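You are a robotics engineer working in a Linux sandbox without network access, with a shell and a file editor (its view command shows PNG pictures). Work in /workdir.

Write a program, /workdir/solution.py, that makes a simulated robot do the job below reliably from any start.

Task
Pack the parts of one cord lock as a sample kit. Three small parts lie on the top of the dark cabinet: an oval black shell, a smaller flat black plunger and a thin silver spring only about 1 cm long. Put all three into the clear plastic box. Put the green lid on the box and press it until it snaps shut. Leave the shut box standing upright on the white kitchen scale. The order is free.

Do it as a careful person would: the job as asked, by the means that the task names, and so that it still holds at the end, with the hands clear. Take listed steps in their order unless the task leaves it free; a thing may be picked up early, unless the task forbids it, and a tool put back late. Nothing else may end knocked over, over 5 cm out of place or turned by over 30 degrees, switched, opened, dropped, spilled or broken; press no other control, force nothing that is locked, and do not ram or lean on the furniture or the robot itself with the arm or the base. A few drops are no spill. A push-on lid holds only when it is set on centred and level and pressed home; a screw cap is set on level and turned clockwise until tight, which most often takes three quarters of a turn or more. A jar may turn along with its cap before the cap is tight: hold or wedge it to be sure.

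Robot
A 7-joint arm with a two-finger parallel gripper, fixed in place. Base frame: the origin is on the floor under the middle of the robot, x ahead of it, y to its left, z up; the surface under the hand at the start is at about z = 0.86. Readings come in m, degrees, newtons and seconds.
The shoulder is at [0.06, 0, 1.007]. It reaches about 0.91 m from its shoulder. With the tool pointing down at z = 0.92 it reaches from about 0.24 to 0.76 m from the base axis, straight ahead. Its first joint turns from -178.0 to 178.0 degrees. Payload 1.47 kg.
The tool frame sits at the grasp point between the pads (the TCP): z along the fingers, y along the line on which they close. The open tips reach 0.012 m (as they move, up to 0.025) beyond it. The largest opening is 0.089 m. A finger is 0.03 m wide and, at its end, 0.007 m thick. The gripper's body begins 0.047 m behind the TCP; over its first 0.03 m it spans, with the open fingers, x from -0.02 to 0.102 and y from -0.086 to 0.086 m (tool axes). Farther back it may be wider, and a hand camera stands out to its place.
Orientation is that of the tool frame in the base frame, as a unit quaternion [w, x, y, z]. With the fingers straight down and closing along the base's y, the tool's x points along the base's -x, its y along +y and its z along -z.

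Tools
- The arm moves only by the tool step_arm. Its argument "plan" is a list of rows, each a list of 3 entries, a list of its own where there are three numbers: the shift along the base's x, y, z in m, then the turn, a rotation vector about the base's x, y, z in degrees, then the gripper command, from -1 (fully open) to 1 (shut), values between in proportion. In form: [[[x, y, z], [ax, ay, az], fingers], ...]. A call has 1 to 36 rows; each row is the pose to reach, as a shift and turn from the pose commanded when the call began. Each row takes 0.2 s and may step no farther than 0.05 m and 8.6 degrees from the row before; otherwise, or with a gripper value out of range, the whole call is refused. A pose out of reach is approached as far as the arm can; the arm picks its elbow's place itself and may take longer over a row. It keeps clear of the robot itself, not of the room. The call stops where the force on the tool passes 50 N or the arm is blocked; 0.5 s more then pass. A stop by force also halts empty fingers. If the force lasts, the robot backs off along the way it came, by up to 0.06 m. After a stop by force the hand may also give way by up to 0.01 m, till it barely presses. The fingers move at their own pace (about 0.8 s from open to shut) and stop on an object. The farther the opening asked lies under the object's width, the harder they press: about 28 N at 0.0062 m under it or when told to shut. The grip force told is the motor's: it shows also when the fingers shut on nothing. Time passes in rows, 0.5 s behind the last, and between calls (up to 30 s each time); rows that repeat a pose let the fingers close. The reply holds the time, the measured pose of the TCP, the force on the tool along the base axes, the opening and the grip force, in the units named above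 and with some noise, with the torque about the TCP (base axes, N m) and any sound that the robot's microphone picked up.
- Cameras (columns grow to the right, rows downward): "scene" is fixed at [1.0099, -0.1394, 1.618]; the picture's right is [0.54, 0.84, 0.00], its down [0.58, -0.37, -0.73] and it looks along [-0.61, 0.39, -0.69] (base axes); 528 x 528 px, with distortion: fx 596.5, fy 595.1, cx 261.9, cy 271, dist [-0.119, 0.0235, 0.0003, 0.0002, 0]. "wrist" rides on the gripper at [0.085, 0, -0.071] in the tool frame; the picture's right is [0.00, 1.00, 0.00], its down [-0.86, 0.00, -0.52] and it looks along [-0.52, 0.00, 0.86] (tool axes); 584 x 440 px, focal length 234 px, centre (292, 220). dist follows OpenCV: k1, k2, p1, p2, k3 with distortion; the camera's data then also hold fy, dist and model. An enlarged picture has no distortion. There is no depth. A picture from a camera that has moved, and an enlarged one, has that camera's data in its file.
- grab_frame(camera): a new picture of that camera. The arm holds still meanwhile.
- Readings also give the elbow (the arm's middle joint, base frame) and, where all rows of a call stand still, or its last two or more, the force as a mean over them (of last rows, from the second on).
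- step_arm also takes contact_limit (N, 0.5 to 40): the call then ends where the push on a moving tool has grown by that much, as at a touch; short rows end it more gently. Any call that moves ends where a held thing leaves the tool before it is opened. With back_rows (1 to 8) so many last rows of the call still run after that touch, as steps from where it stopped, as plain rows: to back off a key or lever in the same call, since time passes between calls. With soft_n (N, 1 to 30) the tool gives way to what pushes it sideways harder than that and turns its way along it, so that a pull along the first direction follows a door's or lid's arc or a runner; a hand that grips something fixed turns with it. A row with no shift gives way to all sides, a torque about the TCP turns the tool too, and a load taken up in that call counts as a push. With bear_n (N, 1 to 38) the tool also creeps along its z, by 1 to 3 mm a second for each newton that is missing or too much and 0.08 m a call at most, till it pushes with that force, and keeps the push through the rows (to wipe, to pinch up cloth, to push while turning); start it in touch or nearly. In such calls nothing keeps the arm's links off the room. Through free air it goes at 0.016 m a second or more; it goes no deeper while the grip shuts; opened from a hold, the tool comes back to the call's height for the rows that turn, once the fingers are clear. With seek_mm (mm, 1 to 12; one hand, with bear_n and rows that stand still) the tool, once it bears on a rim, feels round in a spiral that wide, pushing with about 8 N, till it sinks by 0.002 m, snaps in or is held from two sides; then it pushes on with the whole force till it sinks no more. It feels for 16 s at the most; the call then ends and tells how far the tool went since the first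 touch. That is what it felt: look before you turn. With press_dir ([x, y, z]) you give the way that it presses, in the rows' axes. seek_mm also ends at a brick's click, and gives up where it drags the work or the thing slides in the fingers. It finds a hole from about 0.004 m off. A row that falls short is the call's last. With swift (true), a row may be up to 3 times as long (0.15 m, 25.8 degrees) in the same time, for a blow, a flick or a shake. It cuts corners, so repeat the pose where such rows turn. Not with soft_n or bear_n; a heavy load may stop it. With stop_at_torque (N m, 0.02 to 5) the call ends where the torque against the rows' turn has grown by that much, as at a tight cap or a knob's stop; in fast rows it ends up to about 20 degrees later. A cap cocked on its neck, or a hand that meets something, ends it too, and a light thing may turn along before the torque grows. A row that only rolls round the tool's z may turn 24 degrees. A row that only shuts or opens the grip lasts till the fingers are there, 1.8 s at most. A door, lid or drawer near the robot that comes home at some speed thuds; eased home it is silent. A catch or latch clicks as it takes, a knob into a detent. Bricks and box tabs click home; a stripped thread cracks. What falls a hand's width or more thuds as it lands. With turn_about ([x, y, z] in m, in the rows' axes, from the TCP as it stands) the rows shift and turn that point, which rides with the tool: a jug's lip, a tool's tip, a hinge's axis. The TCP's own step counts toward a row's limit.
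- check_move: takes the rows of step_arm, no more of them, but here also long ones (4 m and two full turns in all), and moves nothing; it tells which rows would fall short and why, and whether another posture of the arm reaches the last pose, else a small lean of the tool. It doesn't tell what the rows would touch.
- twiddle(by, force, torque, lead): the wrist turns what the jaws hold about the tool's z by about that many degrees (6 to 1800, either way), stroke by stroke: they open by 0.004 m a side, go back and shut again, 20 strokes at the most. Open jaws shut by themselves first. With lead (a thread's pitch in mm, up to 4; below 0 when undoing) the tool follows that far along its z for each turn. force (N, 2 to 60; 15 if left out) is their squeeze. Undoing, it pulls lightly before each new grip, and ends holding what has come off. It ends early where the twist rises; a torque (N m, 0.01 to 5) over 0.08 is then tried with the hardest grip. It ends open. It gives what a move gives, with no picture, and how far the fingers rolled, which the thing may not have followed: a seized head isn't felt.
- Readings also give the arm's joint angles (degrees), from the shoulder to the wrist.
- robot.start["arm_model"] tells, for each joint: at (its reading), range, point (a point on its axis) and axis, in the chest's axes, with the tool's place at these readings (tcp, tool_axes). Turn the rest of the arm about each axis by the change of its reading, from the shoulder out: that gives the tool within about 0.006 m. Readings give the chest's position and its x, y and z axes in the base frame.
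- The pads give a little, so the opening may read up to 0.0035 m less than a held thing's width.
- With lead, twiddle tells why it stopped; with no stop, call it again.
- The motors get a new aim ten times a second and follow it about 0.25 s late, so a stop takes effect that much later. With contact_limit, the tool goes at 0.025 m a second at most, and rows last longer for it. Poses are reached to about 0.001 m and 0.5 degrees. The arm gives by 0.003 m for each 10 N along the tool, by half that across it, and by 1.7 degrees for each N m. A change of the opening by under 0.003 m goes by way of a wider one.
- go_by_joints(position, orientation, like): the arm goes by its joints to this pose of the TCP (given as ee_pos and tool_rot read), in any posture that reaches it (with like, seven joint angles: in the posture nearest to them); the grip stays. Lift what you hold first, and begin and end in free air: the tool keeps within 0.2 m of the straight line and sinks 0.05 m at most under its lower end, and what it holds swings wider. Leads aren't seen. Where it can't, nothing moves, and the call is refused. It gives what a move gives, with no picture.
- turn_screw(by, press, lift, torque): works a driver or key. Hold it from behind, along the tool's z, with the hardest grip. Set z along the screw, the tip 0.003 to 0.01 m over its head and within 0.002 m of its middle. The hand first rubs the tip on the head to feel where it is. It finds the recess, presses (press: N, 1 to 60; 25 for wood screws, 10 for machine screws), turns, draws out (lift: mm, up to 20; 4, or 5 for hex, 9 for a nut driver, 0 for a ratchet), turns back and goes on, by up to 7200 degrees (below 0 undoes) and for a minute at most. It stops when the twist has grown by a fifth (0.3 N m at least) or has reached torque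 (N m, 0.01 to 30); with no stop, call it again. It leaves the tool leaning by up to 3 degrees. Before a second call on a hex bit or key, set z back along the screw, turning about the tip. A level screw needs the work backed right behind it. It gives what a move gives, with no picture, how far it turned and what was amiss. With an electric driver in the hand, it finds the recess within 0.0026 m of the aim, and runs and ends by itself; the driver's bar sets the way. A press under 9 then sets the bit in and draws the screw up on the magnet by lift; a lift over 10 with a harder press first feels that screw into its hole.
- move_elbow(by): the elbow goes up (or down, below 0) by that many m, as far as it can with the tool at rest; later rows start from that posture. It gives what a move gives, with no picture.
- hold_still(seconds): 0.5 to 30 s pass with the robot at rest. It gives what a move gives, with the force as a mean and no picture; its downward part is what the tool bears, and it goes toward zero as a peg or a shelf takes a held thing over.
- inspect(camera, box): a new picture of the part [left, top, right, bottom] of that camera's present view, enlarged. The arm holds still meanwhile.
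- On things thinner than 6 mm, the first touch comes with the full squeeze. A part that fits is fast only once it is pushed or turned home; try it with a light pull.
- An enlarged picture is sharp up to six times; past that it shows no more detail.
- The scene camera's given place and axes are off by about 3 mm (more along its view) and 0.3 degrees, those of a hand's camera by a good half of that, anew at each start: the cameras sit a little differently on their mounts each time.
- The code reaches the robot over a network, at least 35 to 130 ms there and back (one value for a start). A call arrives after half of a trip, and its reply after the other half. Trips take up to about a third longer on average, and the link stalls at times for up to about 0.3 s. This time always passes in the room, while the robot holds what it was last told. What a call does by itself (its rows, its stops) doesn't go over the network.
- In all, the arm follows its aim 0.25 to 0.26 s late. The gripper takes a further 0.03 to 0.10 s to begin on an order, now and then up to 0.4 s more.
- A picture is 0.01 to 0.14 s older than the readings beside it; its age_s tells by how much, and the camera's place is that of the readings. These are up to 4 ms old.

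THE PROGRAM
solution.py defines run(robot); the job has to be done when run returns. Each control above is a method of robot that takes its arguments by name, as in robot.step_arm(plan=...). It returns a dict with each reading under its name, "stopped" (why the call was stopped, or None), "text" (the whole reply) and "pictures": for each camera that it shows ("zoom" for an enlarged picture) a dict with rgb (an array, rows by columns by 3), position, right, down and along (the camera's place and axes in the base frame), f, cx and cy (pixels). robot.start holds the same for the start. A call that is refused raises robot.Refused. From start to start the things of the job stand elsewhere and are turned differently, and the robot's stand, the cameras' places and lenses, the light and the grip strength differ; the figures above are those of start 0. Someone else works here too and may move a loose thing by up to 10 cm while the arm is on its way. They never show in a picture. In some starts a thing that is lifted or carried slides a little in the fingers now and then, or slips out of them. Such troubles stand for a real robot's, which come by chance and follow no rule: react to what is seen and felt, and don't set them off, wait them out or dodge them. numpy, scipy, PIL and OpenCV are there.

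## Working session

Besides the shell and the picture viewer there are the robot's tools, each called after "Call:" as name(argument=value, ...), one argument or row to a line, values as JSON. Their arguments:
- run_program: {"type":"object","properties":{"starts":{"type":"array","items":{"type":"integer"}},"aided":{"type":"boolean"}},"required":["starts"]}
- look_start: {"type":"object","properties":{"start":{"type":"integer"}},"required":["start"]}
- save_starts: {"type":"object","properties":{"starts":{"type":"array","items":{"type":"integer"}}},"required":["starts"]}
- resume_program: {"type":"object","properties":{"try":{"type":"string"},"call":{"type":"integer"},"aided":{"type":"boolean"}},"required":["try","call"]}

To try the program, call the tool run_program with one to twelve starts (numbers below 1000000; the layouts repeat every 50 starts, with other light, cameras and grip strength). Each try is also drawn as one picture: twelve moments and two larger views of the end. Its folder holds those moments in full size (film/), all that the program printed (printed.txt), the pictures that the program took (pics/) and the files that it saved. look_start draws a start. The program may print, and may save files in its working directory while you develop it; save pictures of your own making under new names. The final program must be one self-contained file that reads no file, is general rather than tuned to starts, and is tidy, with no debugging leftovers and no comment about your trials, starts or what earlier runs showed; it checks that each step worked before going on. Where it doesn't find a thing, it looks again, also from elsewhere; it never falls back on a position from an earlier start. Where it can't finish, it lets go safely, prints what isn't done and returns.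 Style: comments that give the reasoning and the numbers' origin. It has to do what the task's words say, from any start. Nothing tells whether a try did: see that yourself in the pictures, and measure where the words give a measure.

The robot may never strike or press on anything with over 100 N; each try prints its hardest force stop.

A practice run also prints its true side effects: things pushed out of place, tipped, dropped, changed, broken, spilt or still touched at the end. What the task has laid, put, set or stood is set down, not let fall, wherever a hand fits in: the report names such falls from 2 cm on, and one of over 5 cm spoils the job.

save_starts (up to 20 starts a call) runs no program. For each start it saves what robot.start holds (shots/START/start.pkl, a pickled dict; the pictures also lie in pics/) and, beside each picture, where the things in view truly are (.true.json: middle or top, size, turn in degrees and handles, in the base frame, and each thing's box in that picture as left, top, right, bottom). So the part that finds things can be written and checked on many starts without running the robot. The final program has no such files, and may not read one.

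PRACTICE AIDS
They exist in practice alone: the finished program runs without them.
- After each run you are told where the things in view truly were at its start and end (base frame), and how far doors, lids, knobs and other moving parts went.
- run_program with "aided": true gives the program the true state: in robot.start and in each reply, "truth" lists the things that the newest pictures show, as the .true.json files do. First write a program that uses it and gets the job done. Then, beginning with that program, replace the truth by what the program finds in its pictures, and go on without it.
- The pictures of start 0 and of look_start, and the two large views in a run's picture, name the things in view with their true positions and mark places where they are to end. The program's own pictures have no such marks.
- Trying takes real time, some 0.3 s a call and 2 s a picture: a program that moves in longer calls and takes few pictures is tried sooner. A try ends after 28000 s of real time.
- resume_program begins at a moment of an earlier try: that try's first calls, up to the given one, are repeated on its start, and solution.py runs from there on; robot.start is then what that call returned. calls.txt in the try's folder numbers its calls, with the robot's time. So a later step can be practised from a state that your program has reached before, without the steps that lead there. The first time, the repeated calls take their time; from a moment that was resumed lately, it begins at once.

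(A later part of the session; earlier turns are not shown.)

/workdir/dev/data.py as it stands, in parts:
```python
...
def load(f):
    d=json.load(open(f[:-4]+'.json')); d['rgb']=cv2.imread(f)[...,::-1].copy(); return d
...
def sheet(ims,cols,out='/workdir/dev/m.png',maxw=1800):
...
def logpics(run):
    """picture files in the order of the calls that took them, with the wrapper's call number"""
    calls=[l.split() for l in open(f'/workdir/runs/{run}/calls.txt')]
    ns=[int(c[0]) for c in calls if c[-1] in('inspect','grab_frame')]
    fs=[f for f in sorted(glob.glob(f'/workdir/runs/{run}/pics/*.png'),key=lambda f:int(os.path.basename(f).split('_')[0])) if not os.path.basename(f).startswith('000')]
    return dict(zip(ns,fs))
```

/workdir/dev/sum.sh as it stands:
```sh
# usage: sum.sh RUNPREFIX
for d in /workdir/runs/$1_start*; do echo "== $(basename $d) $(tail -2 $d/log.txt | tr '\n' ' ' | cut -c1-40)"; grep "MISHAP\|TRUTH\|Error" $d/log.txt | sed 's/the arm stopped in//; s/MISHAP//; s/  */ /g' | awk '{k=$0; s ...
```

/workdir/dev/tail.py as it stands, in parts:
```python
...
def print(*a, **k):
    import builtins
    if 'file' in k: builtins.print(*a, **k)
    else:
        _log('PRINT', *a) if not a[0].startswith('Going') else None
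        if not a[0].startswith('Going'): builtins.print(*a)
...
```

Call:
run_program(
  starts=[1],
  aided=true,
)

```text
start 1: the program ran to its end; ended at 292 s after 134 calls; force stops 0; side effects: none; picture: runs/045_start1/film.png
truly, at the start (base frame, m): cord lock shell middle [0.538, 0.202, 0.863], turned 9.0 degrees; spare lidded box middle [0.664, 0.385, 0.89], turned 32.0 degrees; cord lock plunger middle [0.524, 0.283, 0.862], turned -142.0 degrees; kitchen scale pan top [0.387, 0.508, 0.878], turned 0.0 degrees; kitchen scale tare button middle [0.442, 0.404, 0.879], slid to -0.0 (shut 0.0, open 0.002); kitchen scale middle [0.387, 0.49, 0.869], turned 0.0 degrees
truly, at the end (base frame, m): cord lock shell middle [0.538, 0.202, 0.863], turned 9.0 degrees; cord lock plunger middle [0.524, 0.283, 0.862], turned -142.0 degrees; lid middle [0.385, 0.502, 0.939], turned 1.0 degrees; kitchen scale middle [0.387, 0.49, 0.869], turned 0.0 degrees; kitchen scale tare button middle [0.442, 0.404, 0.879], slid to -0.0 (shut 0.0, open 0.002)
truly, parts that move: kitchen scale tare button slides from 0 (shut) to 2 (open) mm: -0 at the start, -0 to -0 on the way, -0 at the end; middle cabinet drawer slides from 0 (shut) to 320 (open) mm: 0 at the start, 0 to 0 on the way, 0 at the end; right cabinet drawer slides from 0 (shut) to 320 (open) mm: 0 at the start, 0 to 0 on the way, 0 at the end
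Done: the three parts are in the shut box, which stands on the scale.
```

```bash
cd /workdir && cat > dev/ev.sh <<'EOF'
# usage: ev.sh RUNPREFIX [n]: one line per event
for d in /workdir/runs/$1_start*; do echo "== $(basename $d) $(tail -2 $d/log.txt | tr '\n' ' ' | sed 's/\[[^]]*\]//g' | cut -c1-60)"; grep "MISHAP\|LANDED\|Error\|LAY_LID\|SLIDE_OUT\|MOVE_BOX\|PUT_LID" $d/log.txt | grep -v "hold the load\|row 0:" | sed 's/the arm stopped in//; s/MISHAP/!/; s/  */ /g; s/^\[ *\([0-9]*\)[^]]*\]/\1/' | awk '{k=$0; sub(/^[0-9]*/,"",k); if(k!=p && k!=pp) printf "%s; ", $0; else n++; pp=p; p=k} END{if(n) printf "(+%d repeats)", n; print ""}' | cut -c1-${2:-700}; done
EOF
bash dev/ev.sh 045
```

```text
== 045_start1  PRINT Done: the three parts are in the shut box, which stan
11 MOVE_BOX ; 33 PUT_LID ; 36 LANDED lid [0.533, 0.428, 0.882] yaw 57.0 tilt 8 from pan [145. -80.]; 45 LAY_LID_ASIDE ; 54 LANDED lid [0.494, 0.263, 0.878] yaw -16.0 tilt 0 from pan [ 106. -245.]; 75 PUT_LID ; 90 ! the lid did not snap; 94 LAY_LID_ASIDE ; 119 PUT_LID ; 
```

Call:
run_program(
  starts=[3,6,7,10,11,13,14,16,17,19,23,25],
  aided=true,
)

```text
start 3: the program ran to its end; ended at 376 s after 164 calls; force stops 0; side effects: none; picture: runs/046_start3/film.png
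truly, at the start (base frame, m): cord lock shell middle [0.428, 0.394, 0.863], turned 27.0 degrees; spare lidded box middle [0.633, 0.252, 0.89], turned 107.0 degrees; cord lock plunger middle [0.54, 0.348, 0.862], turned -131.0 degrees; kitchen scale pan top [0.439, 0.562, 0.878], turned -45.0 degrees; lid middle [0.441, 0.125, 0.878], turned 45.0 degrees; mug middle [0.786, -0.053, 0.907], turned 45.0 degrees; middle cabinet drawer middle [0.497, 0.186, 0.735], slid to 0.0 (shut 0.0, open 0.32)
truly, at the end (base frame, m): 
truly, parts that move: middle cabinet drawer slides from 0 (shut) to 320 (open) mm: 0 at the start, 0 to 0 on the way, 0 at the end; kitchen scale tare button slides from 0 (shut) to 2 (open) mm: -0 at the start, -0 to -0 on the way, -0 at the end
Not done: the lid is not shut.

start 6: the program ran to its end; ended at 184 s after 88 calls; force stops 0; side effects: none; picture: runs/046_start6/film.png
truly, at the start (base frame, m): cord lock shell middle [0.367, 0.399, 0.863], turned -102.0 degrees; spare lidded box middle [0.541, 0.496, 0.89], turned 115.0 degrees; cord lock plunger middle [0.255, 0.394, 0.862], turned -83.0 degrees; kitchen scale pan top [0.277, 0.558, 0.878], turned 0.0 degrees; kitchen scale middle [0.277, 0.54, 0.869], turned 0.0 degrees; kitchen scale tare button middle [0.332, 0.454, 0.879], slid to -0.0 (shut 0.0, open 0.002)
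truly, at the end (base frame, m): cord lock shell middle [0.351, 0.375, 0.863], turned -24.0 degrees; spare lidded box middle [0.276, 0.546, 0.908], turned 0.0 degrees; cord lock plunger middle [0.255, 0.394, 0.862], turned -83.0 degrees; kitchen scale pan top [0.277, 0.558, 0.878], turned 0.0 degrees; lid middle [0.276, 0.546, 0.939], turned 0.0 degrees; kitchen scale tare button middle [0.332, 0.454, 0.879], slid to -0.0 (shut 0.0, open 0.002); kitchen scale middle [0.277, 0.54, 0.869], turned 0.0 degrees
truly, parts that move: kitchen scale tare button slides from 0 (shut) to 2 (open) mm: -0 at the start, -0 to -0 on the way, -0 at the end; middle cabinet drawer slides from 0 (shut) to 320 (open) mm: 0 at the start, 0 to 0 on the way, 0 at the end
Done: the three parts are in the shut box, which stands on the scale.

start 7: the program ran to its end; ended at 241 s after 108 calls; force stops 0; side effects: none; picture: runs/046_start7/film.png
truly, at the start (base frame, m): cord lock shell middle [0.346, 0.122, 0.863], turned -53.0 degrees; spare lidded box middle [0.695, -0.122, 0.89], turned 72.0 degrees; cord lock plunger middle [0.438, 0.073, 0.862], turned -126.0 degrees; kitchen scale pan top [0.658, 0.207, 0.878], turned -90.0 degrees; lid middle [0.35, -0.103, 0.878], turned 0.0 degrees; flask cup middle [0.68, -0.43, 1.092], turned 0.0 degrees; kitchen scale tare button middle [0.554, 0.152, 0.879], slid to -0.0 (shut 0.0, open 0.002); vacuum flask middle [0.68, -0.43, 0.986], turned 0.0 degrees; middle cabinet drawer middle [0.432, -0.07, 0.735], slid to 0.0 (shut 0.0, open 0.32); mug middle [0.468, -0.473, 0.907], turned 0.0 degrees
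truly, at the end (base frame, m): cord lock shell middle [0.346, 0.122, 0.863], turned -53.0 degrees; spare lidded box middle [0.643, 0.204, 0.908], turned 90.0 degrees; cord lock plunger middle [0.438, 0.073, 0.862], turned -126.0 degrees; kitchen scale pan top [0.658, 0.207, 0.878], turned -90.0 degrees; lid middle [0.643, 0.204, 0.937], turned 90.0 degrees; kitchen scale tare button middle [0.554, 0.152, 0.879], slid to -0.0 (shut 0.0, open 0.002); kitchen scale middle [0.64, 0.207, 0.869], turned -90.0 degrees; left cabinet drawer middle [0.432, 0.224, 0.735], slid to 0.0 (shut 0.0, open 0.32)
truly, parts that move: kitchen scale tare button slides from 0 (shut) to 2 (open) mm: -0 at the start, -0 to -0 on the way, -0 at the end; middle cabinet drawer slides from 0 (shut) to 320 (open) mm: 0 at the start, 0 to 0 on the way, 0 at the end; left cabinet drawer slides from 0 (shut) to 320 (open) mm: 0 at the start, 0 to 0 on the way, 0 at the end; right cabinet drawer slides from 0 (shut) to 320 (open) mm: 0 at the start, 0 to 0 on the way, 0 at the end
Done: the three parts are in the shut box, which stands on the scale.

start 10: the program ran to its end; ended at 189 s after 88 calls; force stops 0; side effects: none; picture: runs/046_start10/film.png
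truly, at the start (base frame, m): cord lock shell middle [0.512, 0.255, 0.863], turned -58.0 degrees; spare lidded box middle [0.582, 0.571, 0.89], turned 112.0 degrees; cord lock plunger middle [0.385, 0.244, 0.862], turned 165.0 degrees; kitchen scale pan top [0.288, 0.508, 0.878], turned 0.0 degrees; lid middle [0.598, 0.2, 0.878], turned 90.0 degrees; kitchen scale tare button middle [0.343, 0.404, 0.879], slid to -0.0 (shut 0.0, open 0.002)
truly, at the end (base frame, m): cord lock shell middle [0.512, 0.255, 0.863], turned -58.0 degrees; spare lidded box middle [0.285, 0.494, 0.908], turned -177.0 degrees; cord lock plunger middle [0.385, 0.244, 0.862], turned 165.0 degrees; lid middle [0.285, 0.494, 0.939], turned 3.0 degrees; kitchen scale tare button middle [0.343, 0.404, 0.879], slid to -0.0 (shut 0.0, open 0.002); kitchen scale middle [0.288, 0.49, 0.869], turned 0.0 degrees
truly, parts that move: kitchen scale tare button slides from 0 (shut) to 2 (open) mm: -0 at the start, -0 to -0 on the way, -0 at the end; middle cabinet drawer slides from 0 (shut) to 320 (open) mm: 0 at the start, 0 to 0 on the way, 0 at the end; left cabinet drawer slides from 0 (shut) to 320 (open) mm: 0 at the start, 0 to 0 on the way, 0 at the end
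Done: the three parts are in the shut box, which stands on the scale.

start 11: the program ran to its end; ended at 183 s after 88 calls; force stops 0; side effects: none; picture: runs/046_start11/film.png
truly, at the start (base frame, m): cord lock shell middle [0.424, 0.228, 0.863], turned -43.0 degrees; spare lidded box middle [0.5, 0.492, 0.89], turned -75.0 degrees; cord lock plunger middle [0.422, 0.394, 0.862], turned -27.0 degrees; kitchen scale pan top [0.325, 0.558, 0.878], turned 0.0 degrees; kitchen scale tare button middle [0.38, 0.454, 0.879], slid to -0.0 (shut 0.0, open 0.002)
truly, at the end (base frame, m): cord lock shell middle [0.424, 0.228, 0.863], turned -43.0 degrees; spare lidded box middle [0.318, 0.548, 0.908], turned -177.0 degrees; cord lock plunger middle [0.429, 0.389, 0.862], turned -24.0 degrees; kitchen scale pan top [0.325, 0.558, 0.878], turned 0.0 degrees; lid middle [0.318, 0.548, 0.939], turned 3.0 degrees; kitchen scale tare button middle [0.38, 0.454, 0.879], slid to -0.0 (shut 0.0, open 0.002); kitchen scale middle [0.325, 0.54, 0.869], turned 0.0 degrees
truly, parts that move: kitchen scale tare button slides from 0 (shut) to 2 (open) mm: -0 at the start, -0 to -0 on the way, -0 at the end; left cabinet drawer slides from 0 (shut) to 320 (open) mm: 0 at the start, 0 to 0 on the way, 0 at the end; middle cabinet drawer slides from 0 (shut) to 320 (open) mm: 0 at the start, 0 to 0 on the way, 0 at the end
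Done: the three parts are in the shut box, which stands on the scale.

start 13: the program ran to its end; ended at 234 s after 128 calls; force stops 0; side effects: none; picture: runs/046_start13/film.png
truly, at the start (base frame, m): cord lock shell middle [0.425, 0.395, 0.863], turned -112.0 degrees; spare lidded box middle [0.605, 0.382, 0.89], turned -118.0 degrees; cord lock plunger middle [0.194, 0.331, 0.862], turned 135.0 degrees; kitchen scale pan top [0.339, 0.662, 0.878], turned -45.0 degrees; kitchen scale tare button middle [0.304, 0.55, 0.879], slid to -0.0 (shut 0.0, open 0.002)
truly, at the end (base frame, m): cord lock shell middle [0.425, 0.395, 0.863], turned -112.0 degrees; spare lidded box middle [0.332, 0.654, 0.908], turned -44.0 degrees; kitchen scale pan top [0.339, 0.662, 0.878], turned -45.0 degrees; lid middle [0.453, 0.639, 0.882], turned 87.0 degrees; kitchen scale middle [0.326, 0.65, 0.869], turned -45.0 degrees; kitchen scale tare button middle [0.304, 0.55, 0.879], slid to -0.0 (shut 0.0, open 0.002); left cabinet drawer middle [0.148, 0.535, 0.735], slid to 0.0 (shut 0.0, open 0.32); middle cabinet drawer middle [0.355, 0.327, 0.735], slid to 0.0 (shut 0.0, open 0.32)
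truly, parts that move: kitchen scale tare button slides from 0 (shut) to 2 (open) mm: -0 at the start, -0 to -0 on the way, -0 at the end; left cabinet drawer slides from 0 (shut) to 320 (open) mm: 0 at the start, 0 to 0 on the way, 0 at the end; middle cabinet drawer slides from 0 (shut) to 320 (open) mm: 0 at the start, 0 to 0 on the way, 0 at the end; right cabinet drawer slides from 0 (shut) to 320 (open) mm: 0 at the start, 0 to 0 on the way, 0 at the end
Not done: the lid is not shut.

start 14: the program ran to its end; ended at 275 s after 134 calls; force stops 0; side effects: none; picture: runs/046_start14/film.png
truly, at the start (base frame, m): cord lock shell middle [0.348, -0.297, 0.863], turned -119.0 degrees; spare lidded box middle [0.547, -0.671, 0.89], turned 151.0 degrees; cord lock plunger middle [0.282, -0.354, 0.862], turned 28.0 degrees; kitchen scale pan top [0.606, -0.32, 0.878], turned -90.0 degrees; kitchen scale tare button middle [0.502, -0.375, 0.879], slid to -0.0 (shut 0.0, open 0.002); kitchen scale middle [0.588, -0.32, 0.869], turned -90.0 degrees
truly, at the end (base frame, m): cord lock shell middle [0.348, -0.297, 0.863], turned -119.0 degrees; spare lidded box middle [0.591, -0.328, 0.908], turned -93.0 degrees; cord lock plunger middle [0.282, -0.354, 0.862], turned 28.0 degrees; kitchen scale pan top [0.606, -0.32, 0.878], turned -90.0 degrees; lid middle [0.591, -0.328, 0.939], turned 87.0 degrees; kitchen scale tare button middle [0.502, -0.375, 0.879], slid to -0.0 (shut 0.0, open 0.002); kitchen scale middle [0.588, -0.32, 0.869], turned -90.0 degrees
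truly, parts that move: kitchen scale tare button slides from 0 (shut) to 2 (open) mm: -0 at the start, -0 to -0 on the way, -0 at the end; left cabinet drawer slides from 0 (shut) to 320 (open) mm: 0 at the start, 0 to 0 on the way, 0 at the end
Done: the three parts are in the shut box, which stands on the scale.

start 16: the program ran to its end; ended at 208 s after 94 calls; force stops 0; side effects: none; picture: runs/046_start16/film.png
truly, at the start (base frame, m): cord lock shell middle [0.387, 0.2, 0.863], turned -146.0 degrees; spare lidded box middle [0.653, 0.261, 0.89], turned -170.0 degrees; cord lock plunger middle [0.369, 0.227, 0.862], turned 12.0 degrees; kitchen scale pan top [0.432, 0.569, 0.878], turned -45.0 degrees; lid middle [0.433, 0.132, 0.878], turned 45.0 degrees
truly, at the end (base frame, m): cord lock shell middle [0.387, 0.2, 0.863], turned -146.0 degrees; spare lidded box middle [0.424, 0.559, 0.908], turned -44.0 degrees; cord lock plunger middle [0.369, 0.227, 0.862], turned 12.0 degrees; lid middle [0.424, 0.559, 0.937], turned 136.0 degrees; kitchen scale tare button middle [0.397, 0.457, 0.879], slid to -0.0 (shut 0.0, open 0.002); kitchen scale middle [0.419, 0.556, 0.869], turned -45.0 degrees
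truly, parts that move: kitchen scale tare button slides from 0 (shut) to 2 (open) mm: -0 at the start, -0 to -0 on the way, -0 at the end; middle cabinet drawer slides from 0 (shut) to 320 (open) mm: 0 at the start, 0 to 0 on the way, 0 at the end
Done: the three parts are in the shut box, which stands on the scale.

start 17: the program ran to its end; ended at 197 s after 94 calls; force stops 0; side effects: none; picture: runs/046_start17/film.png
truly, at the start (base frame, m): cord lock shell middle [0.381, 0.179, 0.863], turned 177.0 degrees; spare lidded box middle [0.658, 0.211, 0.89], turned -127.0 degrees; cord lock plunger middle [0.293, 0.344, 0.862], turned -107.0 degrees; kitchen scale pan top [0.462, 0.54, 0.878], turned -45.0 degrees; kitchen scale tare button middle [0.427, 0.427, 0.879], slid to -0.0 (shut 0.0, open 0.002); kitchen scale middle [0.449, 0.527, 0.869], turned -45.0 degrees; lid middle [0.463, 0.103, 0.878], turned 45.0 degrees
truly, at the end (base frame, m): cord lock shell middle [0.381, 0.179, 0.863], turned 177.0 degrees; spare lidded box middle [0.448, 0.529, 0.908], turned -44.0 degrees; cord lock plunger middle [0.293, 0.344, 0.862], turned -107.0 degrees; kitchen scale pan top [0.462, 0.54, 0.878], turned -45.0 degrees; lid middle [0.448, 0.529, 0.939], turned 136.0 degrees; kitchen scale tare button middle [0.427, 0.427, 0.879], slid to -0.0 (shut 0.0, open 0.002); kitchen scale middle [0.449, 0.527, 0.869], turned -45.0 degrees
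truly, parts that move: kitchen scale tare button slides from 0 (shut) to 2 (open) mm: -0 at the start, -0 to -0 on the way, -0 at the end; middle cabinet drawer slides from 0 (shut) to 320 (open) mm: 0 at the start, 0 to 0 on the way, 0 at the end; right cabinet drawer slides from 0 (shut) to 320 (open) mm: 0 at the start, 0 to 0 on the way, 0 at the end
Done: the three parts are in the shut box, which stands on the scale.

start 19: the program ran to its end; ended at 380 s after 196 calls; force stops 0; side effects: none; picture: runs/046_start19/film.png
truly, at the start (base frame, m): cord lock shell middle [0.466, -0.008, 0.863], turned -127.0 degrees; spare lidded box middle [0.695, -0.089, 0.89], turned -42.0 degrees; cord lock plunger middle [0.334, 0.342, 0.862], turned -23.0 degrees; kitchen scale pan top [0.658, 0.32, 0.878], turned -90.0 degrees; mug middle [0.468, -0.36, 0.907], turned 0.0 degrees; lid middle [0.35, 0.01, 0.878], turned 0.0 degrees; flask cup middle [0.68, -0.33, 1.092], turned 0.0 degrees; vacuum flask middle [0.68, -0.33, 0.986], turned 0.0 degrees; right cabinet drawer middle [0.432, -0.264, 0.735], slid to 0.0 (shut 0.0, open 0.32)
truly, at the end (base frame, m): cord lock shell middle [0.466, -0.008, 0.863], turned -127.0 degrees; spare lidded box middle [0.614, 0.349, 0.908], turned -95.0 degrees; cord lock plunger middle [0.334, 0.342, 0.862], turned -23.0 degrees; lid middle [0.614, 0.349, 0.937], turned 85.0 degrees; kitchen scale tare button middle [0.554, 0.265, 0.879], slid to -0.0 (shut 0.0, open 0.002); kitchen scale middle [0.64, 0.32, 0.869], turned -90.0 degrees; left cabinet drawer middle [0.432, 0.324, 0.735], slid to 0.0 (shut 0.0, open 0.32)
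truly, parts that move: right cabinet drawer slides from 0 (shut) to 320 (open) mm: 0 at the start, 0 to 0 on the way, 0 at the end; kitchen scale tare button slides from 0 (shut) to 2 (open) mm: -0 at the start, -0 to -0 on the way, -0 at the end; left cabinet drawer slides from 0 (shut) to 320 (open) mm: 0 at the start, 0 to 0 on the way, 0 at the end; middle cabinet drawer slides from 0 (shut) to 320 (open) mm: 0 at the start, 0 to 0 on the way, 0 at the end
Done: the three parts are in the shut box, which stands on the scale.

start 23: the program ran to its end; ended at 253 s after 109 calls; force stops 0; side effects: none; picture: runs/046_start23/film.png
truly, at the start (base frame, m): cord lock shell middle [0.347, 0.315, 0.863], turned 70.0 degrees; spare lidded box middle [0.673, 0.155, 0.89], turned 120.0 degrees; cord lock plunger middle [0.516, 0.245, 0.862], turned -107.0 degrees; kitchen scale pan top [0.466, 0.535, 0.878], turned -45.0 degrees; lid middle [0.467, 0.098, 0.878], turned 45.0 degrees; kitchen scale tare button middle [0.431, 0.423, 0.879], slid to -0.0 (shut 0.0, open 0.002)
truly, at the end (base frame, m): cord lock shell middle [0.347, 0.315, 0.863], turned 70.0 degrees; spare lidded box middle [0.454, 0.523, 0.908], turned 135.0 degrees; cord lock plunger middle [0.516, 0.245, 0.862], turned -107.0 degrees; lid middle [0.455, 0.523, 0.939], turned 135.0 degrees; kitchen scale tare button middle [0.431, 0.423, 0.879], slid to -0.0 (shut 0.0, open 0.002); kitchen scale middle [0.453, 0.522, 0.869], turned -45.0 degrees
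truly, parts that move: kitchen scale tare button slides from 0 (shut) to 2 (open) mm: -0 at the start, -0 to -0 on the way, -0 at the end; middle cabinet drawer slides from 0 (shut) to 320 (open) mm: 0 at the start, 0 to 0 on the way, 0 at the end; right cabinet drawer slides from 0 (shut) to 320 (open) mm: 0 at the start, 0 to 0 on the way, 0 at the end
Done: the three parts are in the shut box, which stands on the scale.

start 25: the program ran to its end; ended at 261 s after 114 calls; force stops 0; side effects: none; picture: runs/046_start25/film.png
truly, at the start (base frame, m): cord lock shell middle [0.594, 0.579, 0.863], turned -112.0 degrees; spare lidded box middle [0.483, 0.65, 0.89], turned 97.0 degrees; cord lock plunger middle [0.306, 0.359, 0.862], turned -70.0 degrees; kitchen scale pan top [0.32, 0.646, 0.878], turned 0.0 degrees; kitchen scale tare button middle [0.375, 0.542, 0.879], slid to -0.0 (shut 0.0, open 0.002); kitchen scale middle [0.32, 0.628, 0.869], turned 0.0 degrees
truly, at the end (base frame, m): cord lock shell middle [0.594, 0.579, 0.863], turned -112.0 degrees; spare lidded box middle [0.318, 0.632, 0.908], turned 176.0 degrees; cord lock plunger middle [0.306, 0.359, 0.862], turned -70.0 degrees; kitchen scale pan top [0.32, 0.646, 0.878], turned 0.0 degrees; lid middle [0.318, 0.632, 0.937], turned -4.0 degrees; kitchen scale tare button middle [0.375, 0.542, 0.879], slid to -0.0 (shut 0.0, open 0.002); kitchen scale middle [0.32, 0.628, 0.869], turned 0.0 degrees
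truly, parts that move: kitchen scale tare button slides from 0 (shut) to 2 (open) mm: -0 at the start, -0 to -0 on the way, -0 at the end; left cabinet drawer slides from 0 (shut) to 320 (open) mm: 0 at the start, 0 to 0 on the way, 0 at the end; middle cabinet drawer slides from 0 (shut) to 320 (open) mm: 0 at the start, 0 to 0 on the way, 0 at the end
Done: the three parts are in the shut box, which stands on the scale.
```

```bash
cd /workdir && bash dev/ev.sh 046 560; grep -A14 "^\[ 75" runs/045_start1/log.txt | cut -c1-150
```

```text
== 046_start10  PRINT Done: the three parts are in the shut box, which stan
11 MOVE_BOX ; 33 PUT_LID ; 36 LANDED lid [0.378, 0.411, 0.882] yaw 45.0 tilt 9 from pan [ 87. -93.]; 45 LAY_LID_ASIDE ; 54 LANDED lid [0.479, 0.359, 0.878] yaw 1.0 tilt 0 from pan [ 188. -146.]; 73 PUT_LID ; 
== 046_start11  PRINT Done: the three parts are in the shut box, which stan
11 MOVE_BOX ; 33 PUT_LID ; 36 LANDED lid [0.422, 0.453, 0.882] yaw 65.0 tilt 9 from pan [ 95. -104.]; 45 LAY_LID_ASIDE ; 54 LANDED lid [0.505, 0.409, 0.878] yaw 37.0 tilt 0 from pan [ 177. -148.]; 73 PUT_LID ; 
== 046_start13  PRINT Not done: the lid is not shut.  END real 207 
11 MOVE_BOX ; 33 PUT_LID ; 36 LANDED lid [0.397, 0.463, 0.878] yaw 79.0 tilt 0 from pan [179. -98.]; 60 LANDED lid [0.445, 0.638, 0.882] yaw 86.0 tilt 9 from pan [89. 59.]; 69 LAY_LID_ASIDE ; 72 ! the inner finger did not come down on the lid; (+13 repeats)
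== 046_start14  PRINT Done: the three parts are in the shut box, which stan
19 MOVE_BOX ; 42 PUT_LID ; 45 LANDED lid [0.316, -0.619, 0.878] yaw 4.0 tilt 0 from pan [ 296. -290.]; 66 LANDED lid [0.565, -0.446, 0.917] yaw 79.0 tilt 28 from pan [124. -41.]; 75 LAY_LID_ASIDE ; 100 PUT_LID ; 101 ! row 8: the held thing left the tool; (+2 repeats)
== 046_start16  PRINT Done: the three parts are in the shut box, which stan
11 MOVE_BOX ; 13 ! the box has been moved; 39 PUT_LID ; 42 LANDED lid [0.469, 0.446, 0.916] yaw 103.0 tilt 28 from pan [112. -64.]; 51 LAY_LID_ASIDE ; 60 LANDED lid [0.49, 0.285, 0.878] yaw 107.0 tilt 0 from pan [ 240. -163.]; 79 PUT_LID ; (+1 repeats)
== 046_start17  PRINT Done: the three parts are in the shut box, which stan
11 MOVE_BOX ; 33 PUT_LID ; 36 LANDED lid [0.538, 0.396, 0.881] yaw 79.0 tilt 7 from pan [157. -48.]; 60 LANDED lid [0.5, 0.382, 0.881] yaw 58.0 tilt 7 from pan [140. -85.]; (+2 repeats)
== 046_start19  PRINT Done: the three parts are in the shut box, which stan
11 MOVE_BOX ; 33 PUT_LID ; 36 LANDED lid [0.506, 0.092, 0.878] yaw 31.0 tilt 0 from pan [ 230. -148.]; 60 LANDED lid [0.708, 0.231, 0.888] yaw 48.0 tilt 6 from pan [90. 53.]; 69 LAY_LID_ASIDE ; 72 ! the inner finger did not come down on the lid; 88 ! the fingers do not hold the lid; 95 ! the inner finger did not come down on the lid; 119 ! the fingers do not hold the lid; 126 ! the inner finger did not come down on the lid; 135 ! the fingers do not hold the lid; 150 ! the inner finger did not come down on the lid; 180 PUT_LID ; (+12 repeats)
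== 046_start23  PRINT Done: the three parts are in the shut box, which stan
11 MOVE_BOX ; 33 PUT_LID ; 36 LANDED lid [0.523, 0.343, 0.878] yaw 88.0 tilt 0 from pan [174. -95.]; 60 LANDED lid [0.513, 0.416, 0.916] yaw 114.0 tilt 28 from pan [116. -51.]; 67 LAY_LID_ASIDE ; 93 PUT_LID ; (+1 repeats)
== 046_start25  PRINT Done: the three parts are in the shut box, which stan
11 MOVE_BOX ; 34 PUT_LID ; 37 LANDED lid [0.493, 0.54, 0.878] yaw 116.0 tilt 0 from pan [ 170. -104.]; 62 LANDED lid [0.445, 0.569, 0.918] yaw 128.0 tilt 28 from pan [122. -75.]; 69 LAY_LID_ASIDE ; 94 PUT_LID ; (+1 repeats)
== 046_start3  PRINT Not done: the lid is not shut.  END real 287 
11 MOVE_BOX ; 33 PUT_LID ; 36 LANDED lid [0.469, 0.443, 0.918] yaw 115.0 tilt 29 from pan [102. -65.]; 45 LAY_LID_ASIDE ; 54 LANDED lid [0.492, 0.332, 0.868] yaw 163.0 tilt 180 from pan [ 196. -128.]; 70 ! the inner finger did not come down on the lid; 116 ! the fingers do not hold the lid; (+6 repeats)
== 046_start6  PRINT Done: the three parts are in the shut box, which stan
11 MOVE_BOX ; 33 PUT_LID ; 36 LANDED lid [0.406, 0.483, 0.882] yaw 58.0 tilt 10 from pan [126. -78.]; 45 LAY_LID_ASIDE ; 54 LANDED lid [0.495, 0.403, 0.878] yaw 12.0 tilt 0 from pan [ 215. -158.]; 73 PUT_LID ; 
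== 046_start7  PRINT Done: the three parts are in the shut box, which stan
11 MOVE_BOX ; 33 PUT_LID ; 36 LANDED lid [0.536, 0.038, 0.878] yaw 38.0 tilt 0 from pan [ 168. -127.]; 60 LANDED lid [0.677, 0.103, 0.911] yaw 54.0 tilt 47 from pan [103. 14.]; 69 LAY_LID_ASIDE ; 93 PUT_LID ; (+1 repeats)
[ 75 157.1] PUT_LID 
[ 77 162.2]   refine lid 0.82 (0.3868,0.4923,0.9702) h-179.3 170.0x98.0  err along -0.8 across -1.3 yaw -0.3 tilt 1 z [0.954, 0.972]
[ 79 168.1]   feel 9.3 xy err 0.8 at (0.3861,0.4417,0.9778) h0.7 p-0.2 r0.1 w 0.0123
[ 80 169.5]   grip 0.0220 -> 0.0218
[ 81 170.8]   lid-box u -0.4 v -12.0 z 35 tilt 11 yaw 1.0
[ 81 170.8] PUSH_LID 
[ 85 179.8]   lid-box u 0.6 v -25.0 z 34 tilt 14 yaw 0.0
[ 85 179.8] PRESS_LID 
[ 87 185.4]   feel 6.3 xy err 1.1 at (0.3874,0.4897,0.9758) h-3.7 p-0.4 r-0.3 w 0.0001
[ 89 192.8]   feel 6.3 xy err 3.3 at (0.3878,0.4919,0.9758) h-3.7 p0.2 r-1.2 w 0.0001
[ 90 194.2] MISHAP the lid did not snap
[ 90 194.2] LET_GO 
[ 91 195.5]   grip 0.0101 -> 0.0099
[ 94 200.0]   match lid 0.81 (0.3919,0.4738,0.8840) h0.0 170.0x98.0
[ 94 200.0]   refine lid 0.00 (0.3919,0.4738,0.8840) h0.0 170.0x98.0  err along 4.9 across 1.8 yaw -1.0 tilt 14 z [0.922, 0.962]
```

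```bash
cd /workdir && sed -n '/^\[ 6[3-9]/,/^\[ 75/p' runs/045_start1/log.txt | grep -v match | cut -c1-150 | tail -9; sed -n '/^\[ 94/,/^\[ 9[6-9]/p' runs/045_start1/log.txt | grep -v "refine lid 0.00" | cut -c1-150 | tail -6;  echo; sed -n '/^\[ 6[5-9]/,/^\[ 8[0-2]/p' runs/046_start13/log.txt | grep -v "match\|lid 0.00" | cut -c1-150 | head -24
```

```text
[ 67 141.4]   refine box 0.95 (0.3869,0.4888,0.9399) h0.8 162.0x90.0  err along 0.9 across 1.8 yaw -0.2 tilt 0 z [0.878, 0.939]
[ 69 144.7]   refine lid 1.00 (0.4935,0.2652,0.8846) h164.3 170.0x98.0  err along 1.0 across -2.0 yaw 0.3 tilt 0 z [0.87, 0.887]
[ 69 144.7]   refine lid 1.00 (0.4935,0.2652,0.8846) h164.3 170.0x98.0  err along 1.0 across -2.0 yaw 0.3 tilt 0 z [0.87, 0.887]
[ 69 144.7]   refine lid 0.42 (0.4946,0.2641,0.8894) h164.3 170.0x98.0  err along -0.3 across -1.3 yaw 0.3 tilt 0 z [0.87, 0.887]
[ 71 148.4]   CHECK lid
[ 71 148.4]   refine lid 0.88 (0.4951,0.2639,0.8851) h164.3 170.0x98.0  err along -0.8 across -1.2 yaw 0.3 tilt 0 z [0.87, 0.887]
[ 72 153.0]   feel 0.0 xy err 0.6 at (0.4824,0.2253,0.9080) h-15.7 p-0.3 r0.2 w 0.03
[ 74 155.7]   grip 0.0000 -> 0.0123
[ 75 157.1] PUT_LID 
[ 94 200.0]   refine lid 0.92 (0.3859,0.4737,0.9478) h0.6 170.0x98.0  err along -1.1 across 3.0 yaw -0.4 tilt 14 z [0.922, 0.962]
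[ 94 200.0]   refine lid 0.91 (0.3859,0.4737,0.9478) h0.6 170.0x98.0  err along -1.0 across 3.0 yaw -0.4 tilt 14 z [0.922, 0.962]
[ 94 200.0]   refine lid 0.92 (0.3859,0.4737,0.9478) h0.6 170.0x98.0  err along -1.1 across 2.9 yaw -0.4 tilt 14 z [0.922, 0.962]
[ 94 200.0] LAY_LID_ASIDE 
[ 94 200.0] MOVE_LID 
[ 96 204.8]   CHECK lid

[ 66 139.2]   travel off (0.3909,0.3533,1.2552) h46.9 p31.2 r0.0 (0.3911,0.3509,1.2516) h46.8 p31.1 r-0.2
[ 68 142.9]   travel off (0.4120,0.5791,1.0969) h58.7 p12.0 r0.0 (0.4122,0.5808,1.0995) h58.8 p12.0 r0.4
[ 69 142.9]   refine lid 0.81 (0.4465,0.6354,0.8832) h86.1 170.0x98.0  err along -2.5 across -1.7 yaw 0.1 tilt 9 z [0.866, 0.898]
[ 69 142.9]   refine lid 0.80 (0.4466,0.6359,0.8830) h86.1 170.0x98.0  err along -2.0 across -1.7 yaw 0.1 tilt 9 z [0.866, 0.898]
[ 69 142.9]   refine lid 0.72 (0.4466,0.6359,0.8839) h85.9 170.0x98.0  err along -2.0 across -1.8 yaw -0.1 tilt 9 z [0.866, 0.898]
[ 69 142.9]   refine lid 1.00 (0.4481,0.6356,0.8863) h86.2 170.0x98.0  err along -2.2 across -2.4 yaw 0.2 tilt 9 z [0.866, 0.898]
[ 69 142.9]   refine lid 1.00 (0.4481,0.6356,0.8863) h86.2 170.0x98.0  err along -2.2 across -2.4 yaw 0.2 tilt 9 z [0.866, 0.898]
[ 69 142.9]   refine lid 1.00 (0.4481,0.6356,0.8863) h86.2 170.0x98.0  err along -2.2 across -2.4 yaw 0.2 tilt 9 z [0.866, 0.898]
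[ 69 142.9] LAY_LID_ASIDE 
[ 69 142.9] MOVE_LID 
[ 70 146.5]   travel off (0.4088,0.6327,0.9601) h86.2 p11.8 r-5.0 (0.4105,0.6350,0.9640) h86.3 p12.0 r-5.1
[ 71 146.5]   CHECK lid
[ 71 146.5]   refine lid 0.78 (0.4490,0.6360,0.8872) h86.3 170.0x98.0  err along -1.8 across -3.1 yaw 0.3 tilt 9 z [0.866, 0.898]
[ 72 147.6]   feel 42.7 xy err 2.8 at (0.4102,0.6351,0.9628) h86.2 p12.0 r-5.1 w 0.0301
[ 72 147.6] MISHAP the inner finger did not come down on the lid
[ 72 147.6] LET_GO 
[ 73 149.0]   grip 0.0401 -> 0.0401
[ 76 153.9]   refine lid 0.77 (0.4465,0.6358,0.8837) h86.0 170.0x98.0  err along -2.1 across -1.6 yaw -0.0 tilt 9 z [0.866, 0.898]
[ 76 153.9]   refine lid 0.80 (0.4465,0.6353,0.8836) h86.1 170.0x98.0  err along -2.6 across -1.6 yaw 0.1 tilt 9 z [0.866, 0.898]
[ 76 153.9]   refine lid 0.98 (0.4480,0.6355,0.8861) h86.2 170.0x98.0  err along -2.3 across -2.4 yaw 0.2 tilt 9 z [0.866, 0.898]
[ 76 153.9]   refine lid 0.97 (0.4480,0.6355,0.8861) h86.2 170.0x98.0  err along -2.3 across -2.4 yaw 0.2 tilt 9 z [0.866, 0.898]
[ 76 153.9]   refine lid 0.98 (0.4480,0.6355,0.8861) h86.2 170.0x98.0  err along -2.3 across -2.4 yaw 0.2 tilt 9 z [0.866, 0.898]
[ 76 153.9] LAY_LID_ASIDE 
[ 76 153.9] MOVE_LID 
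```

```bash
cd /workdir/dev && python - <<'EOF'
from data import *
ims=[]
p=logpics('045_start1'); print(sorted(p))
for n in (77,94): ims.append(cv2.resize(load(p[n])['rgb'],(584,440)))
p=logpics('046_start13'); print(sorted(p))
for n in [k for k in sorted(p) if 66<=k<=72][:2]: ims.append(cv2.resize(load(p[n])['rgb'],(584,440)))
sheet(ims,2)
EOF
```

```text
[3, 5, 7, 9, 11, 13, 23, 25, 27, 29, 35, 36, 41, 43, 45, 47, 53, 54, 59, 61, 63, 65, 67, 69, 71, 77, 94, 96, 107, 109, 111, 113, 115, 121, 134]
[3, 5, 7, 9, 11, 13, 23, 25, 27, 29, 35, 36, 41, 43, 45, 47, 49, 51, 53, 59, 60, 65, 67, 69, 71, 76, 78, 83, 85, 90, 92, 94, 96, 98, 100, 102, 104, 109, 111, 116, 118, 123, 125]
```

View /workdir/dev/m.png

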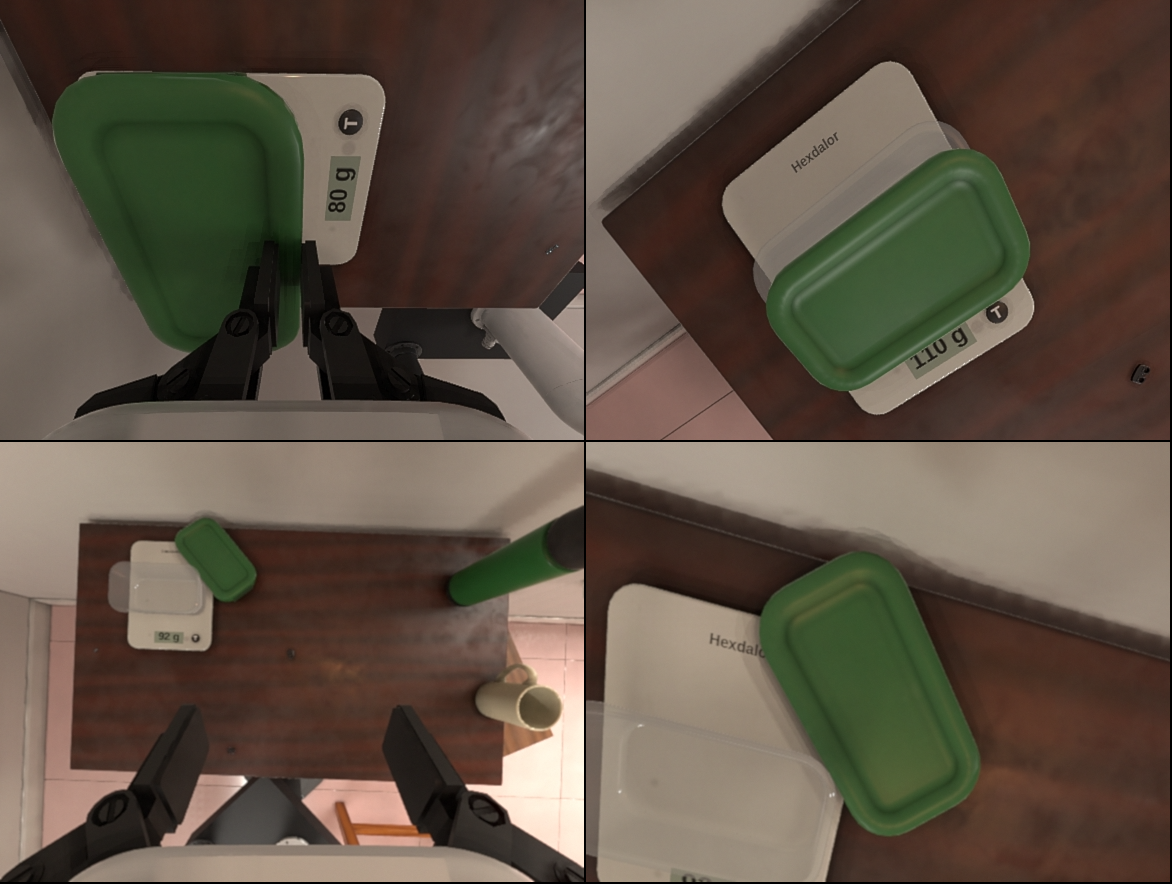

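```bash
cd /workdir && for d in runs/029_start* runs/032_start* runs/045* runs/046_start*; do awk -v n=$(basename $d) '/PUT_LID/{on=1} on&&/ feel /{f=$0; sub(/.*feel /,"",f); split(f,a," "); h=a[1]; e=a[4]} /lid-box/{s=$0; sub(/.*lid-box /,"",s); gsub(/z [0-9]* /,"",s); gsub(/ yaw.*/,"",s); gsub(/tilt /,"t",s); if(on){printf "%s h%s e%s %s", n, h, e, s; on=0} else printf " -> %s\n", s}' $d/log.txt; done | sed 's/_start/:/' | paste - - | column -t -s$'\t' | cut -c1-150
```

```text
bash: column: command not found
```

```bash
cd /workdir && cat > dev/lidstat.sh <<'EOF'
for d in "$@"; do awk -v n=$(basename $d) '/PUT_LID/{on=1} on&&/ feel /{f=$0; sub(/.*feel /,"",f); split(f,a," "); h=a[1]; e=a[4]} /lid-box/{s=$0; sub(/.*lid-box u [^ ]* /,"",s); gsub(/z [0-9]* /,"",s); gsub(/ yaw.*/,"",s); gsub(/tilt /,"t",s); if(on){printf "%s h%s e%s %s", n, h, e, s; on=0} else printf " > %s\n", s}' $d/log.txt; done | sed 's/_start/:/' | paste - - - 
EOF
bash dev/lidstat.sh runs/029_start* runs/032_start* runs/045* runs/046_start*
```

```text
029:10 h8.1 e0.7 v -4.0 t9 > v 0.0 t0	029:11 h8.6 e0.7 v -4.0 t9 > v 0.0 t0	029:13 h8.6 e0.2 v 2.8 t9 > v -1.4 t0
029:14 h9.3 e0.4 v 3.0 t9 > v -1.0 t0	029:16 h8.7 e0.3 v 2.8 t9 > v -1.4 t0	029:7 h9.0 e0.7 v -3.0 t9 > v 0.0 t0
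032:12 h8.5 e0.8 v 2.8 t9 > v 1.1 t0	032:17 h8.3 e0.2 v 4.2 t9 > v 0.0 t0	032:18 h8.5 e0.5 v 3.0 t9 > v -1.0 t0
032:2 h8.2 e0.7 v 3.0 t9 > v -1.0 t0	032:21 h8.5 e0.7 v -3.0 t9 > v 0.0 t0	032:22 h8.3 e1.4 v 4.9 t11 > v -1.0 t0
032:4 h8.1 e0.1 v 3.0 t9 > v -1.0 t0	045:1 h9.3 e0.8 v -12.0 t11 > v -25.0 t14	045:1 h8.7 e0.9 v -2.0 t9 > v 0.0 t0
046:10 h8.4 e0.0 v -4.0 t9 > v 0.0 t0	046:11 h8.6 e0.4 v -3.0 t9 > v 1.0 t0	046:14 h7.9 e0.4 v 4.0 t9 > v 0.0 t0
046:16 h8.2 e0.1 v 2.8 t9 > v -0.7 t0	046:17 h13.3 e0.5 v 5.0 t9 > v 0.0 t0	046:19 h13.3 e0.4 v 3.1 t9 > v 0.1 t0
046:23 h8.5 e0.9 v 2.1 t9 > v 0.0 t0	046:25 h8.5 e0.4 v -3.9 t11 > v -1.0 t0	046:6 h9.0 e0.6 v -4.0 t9 > v 0.0 t0
046:7 h8.0 e0.8 v 3.0 t9 > v 0.0 t0		
```

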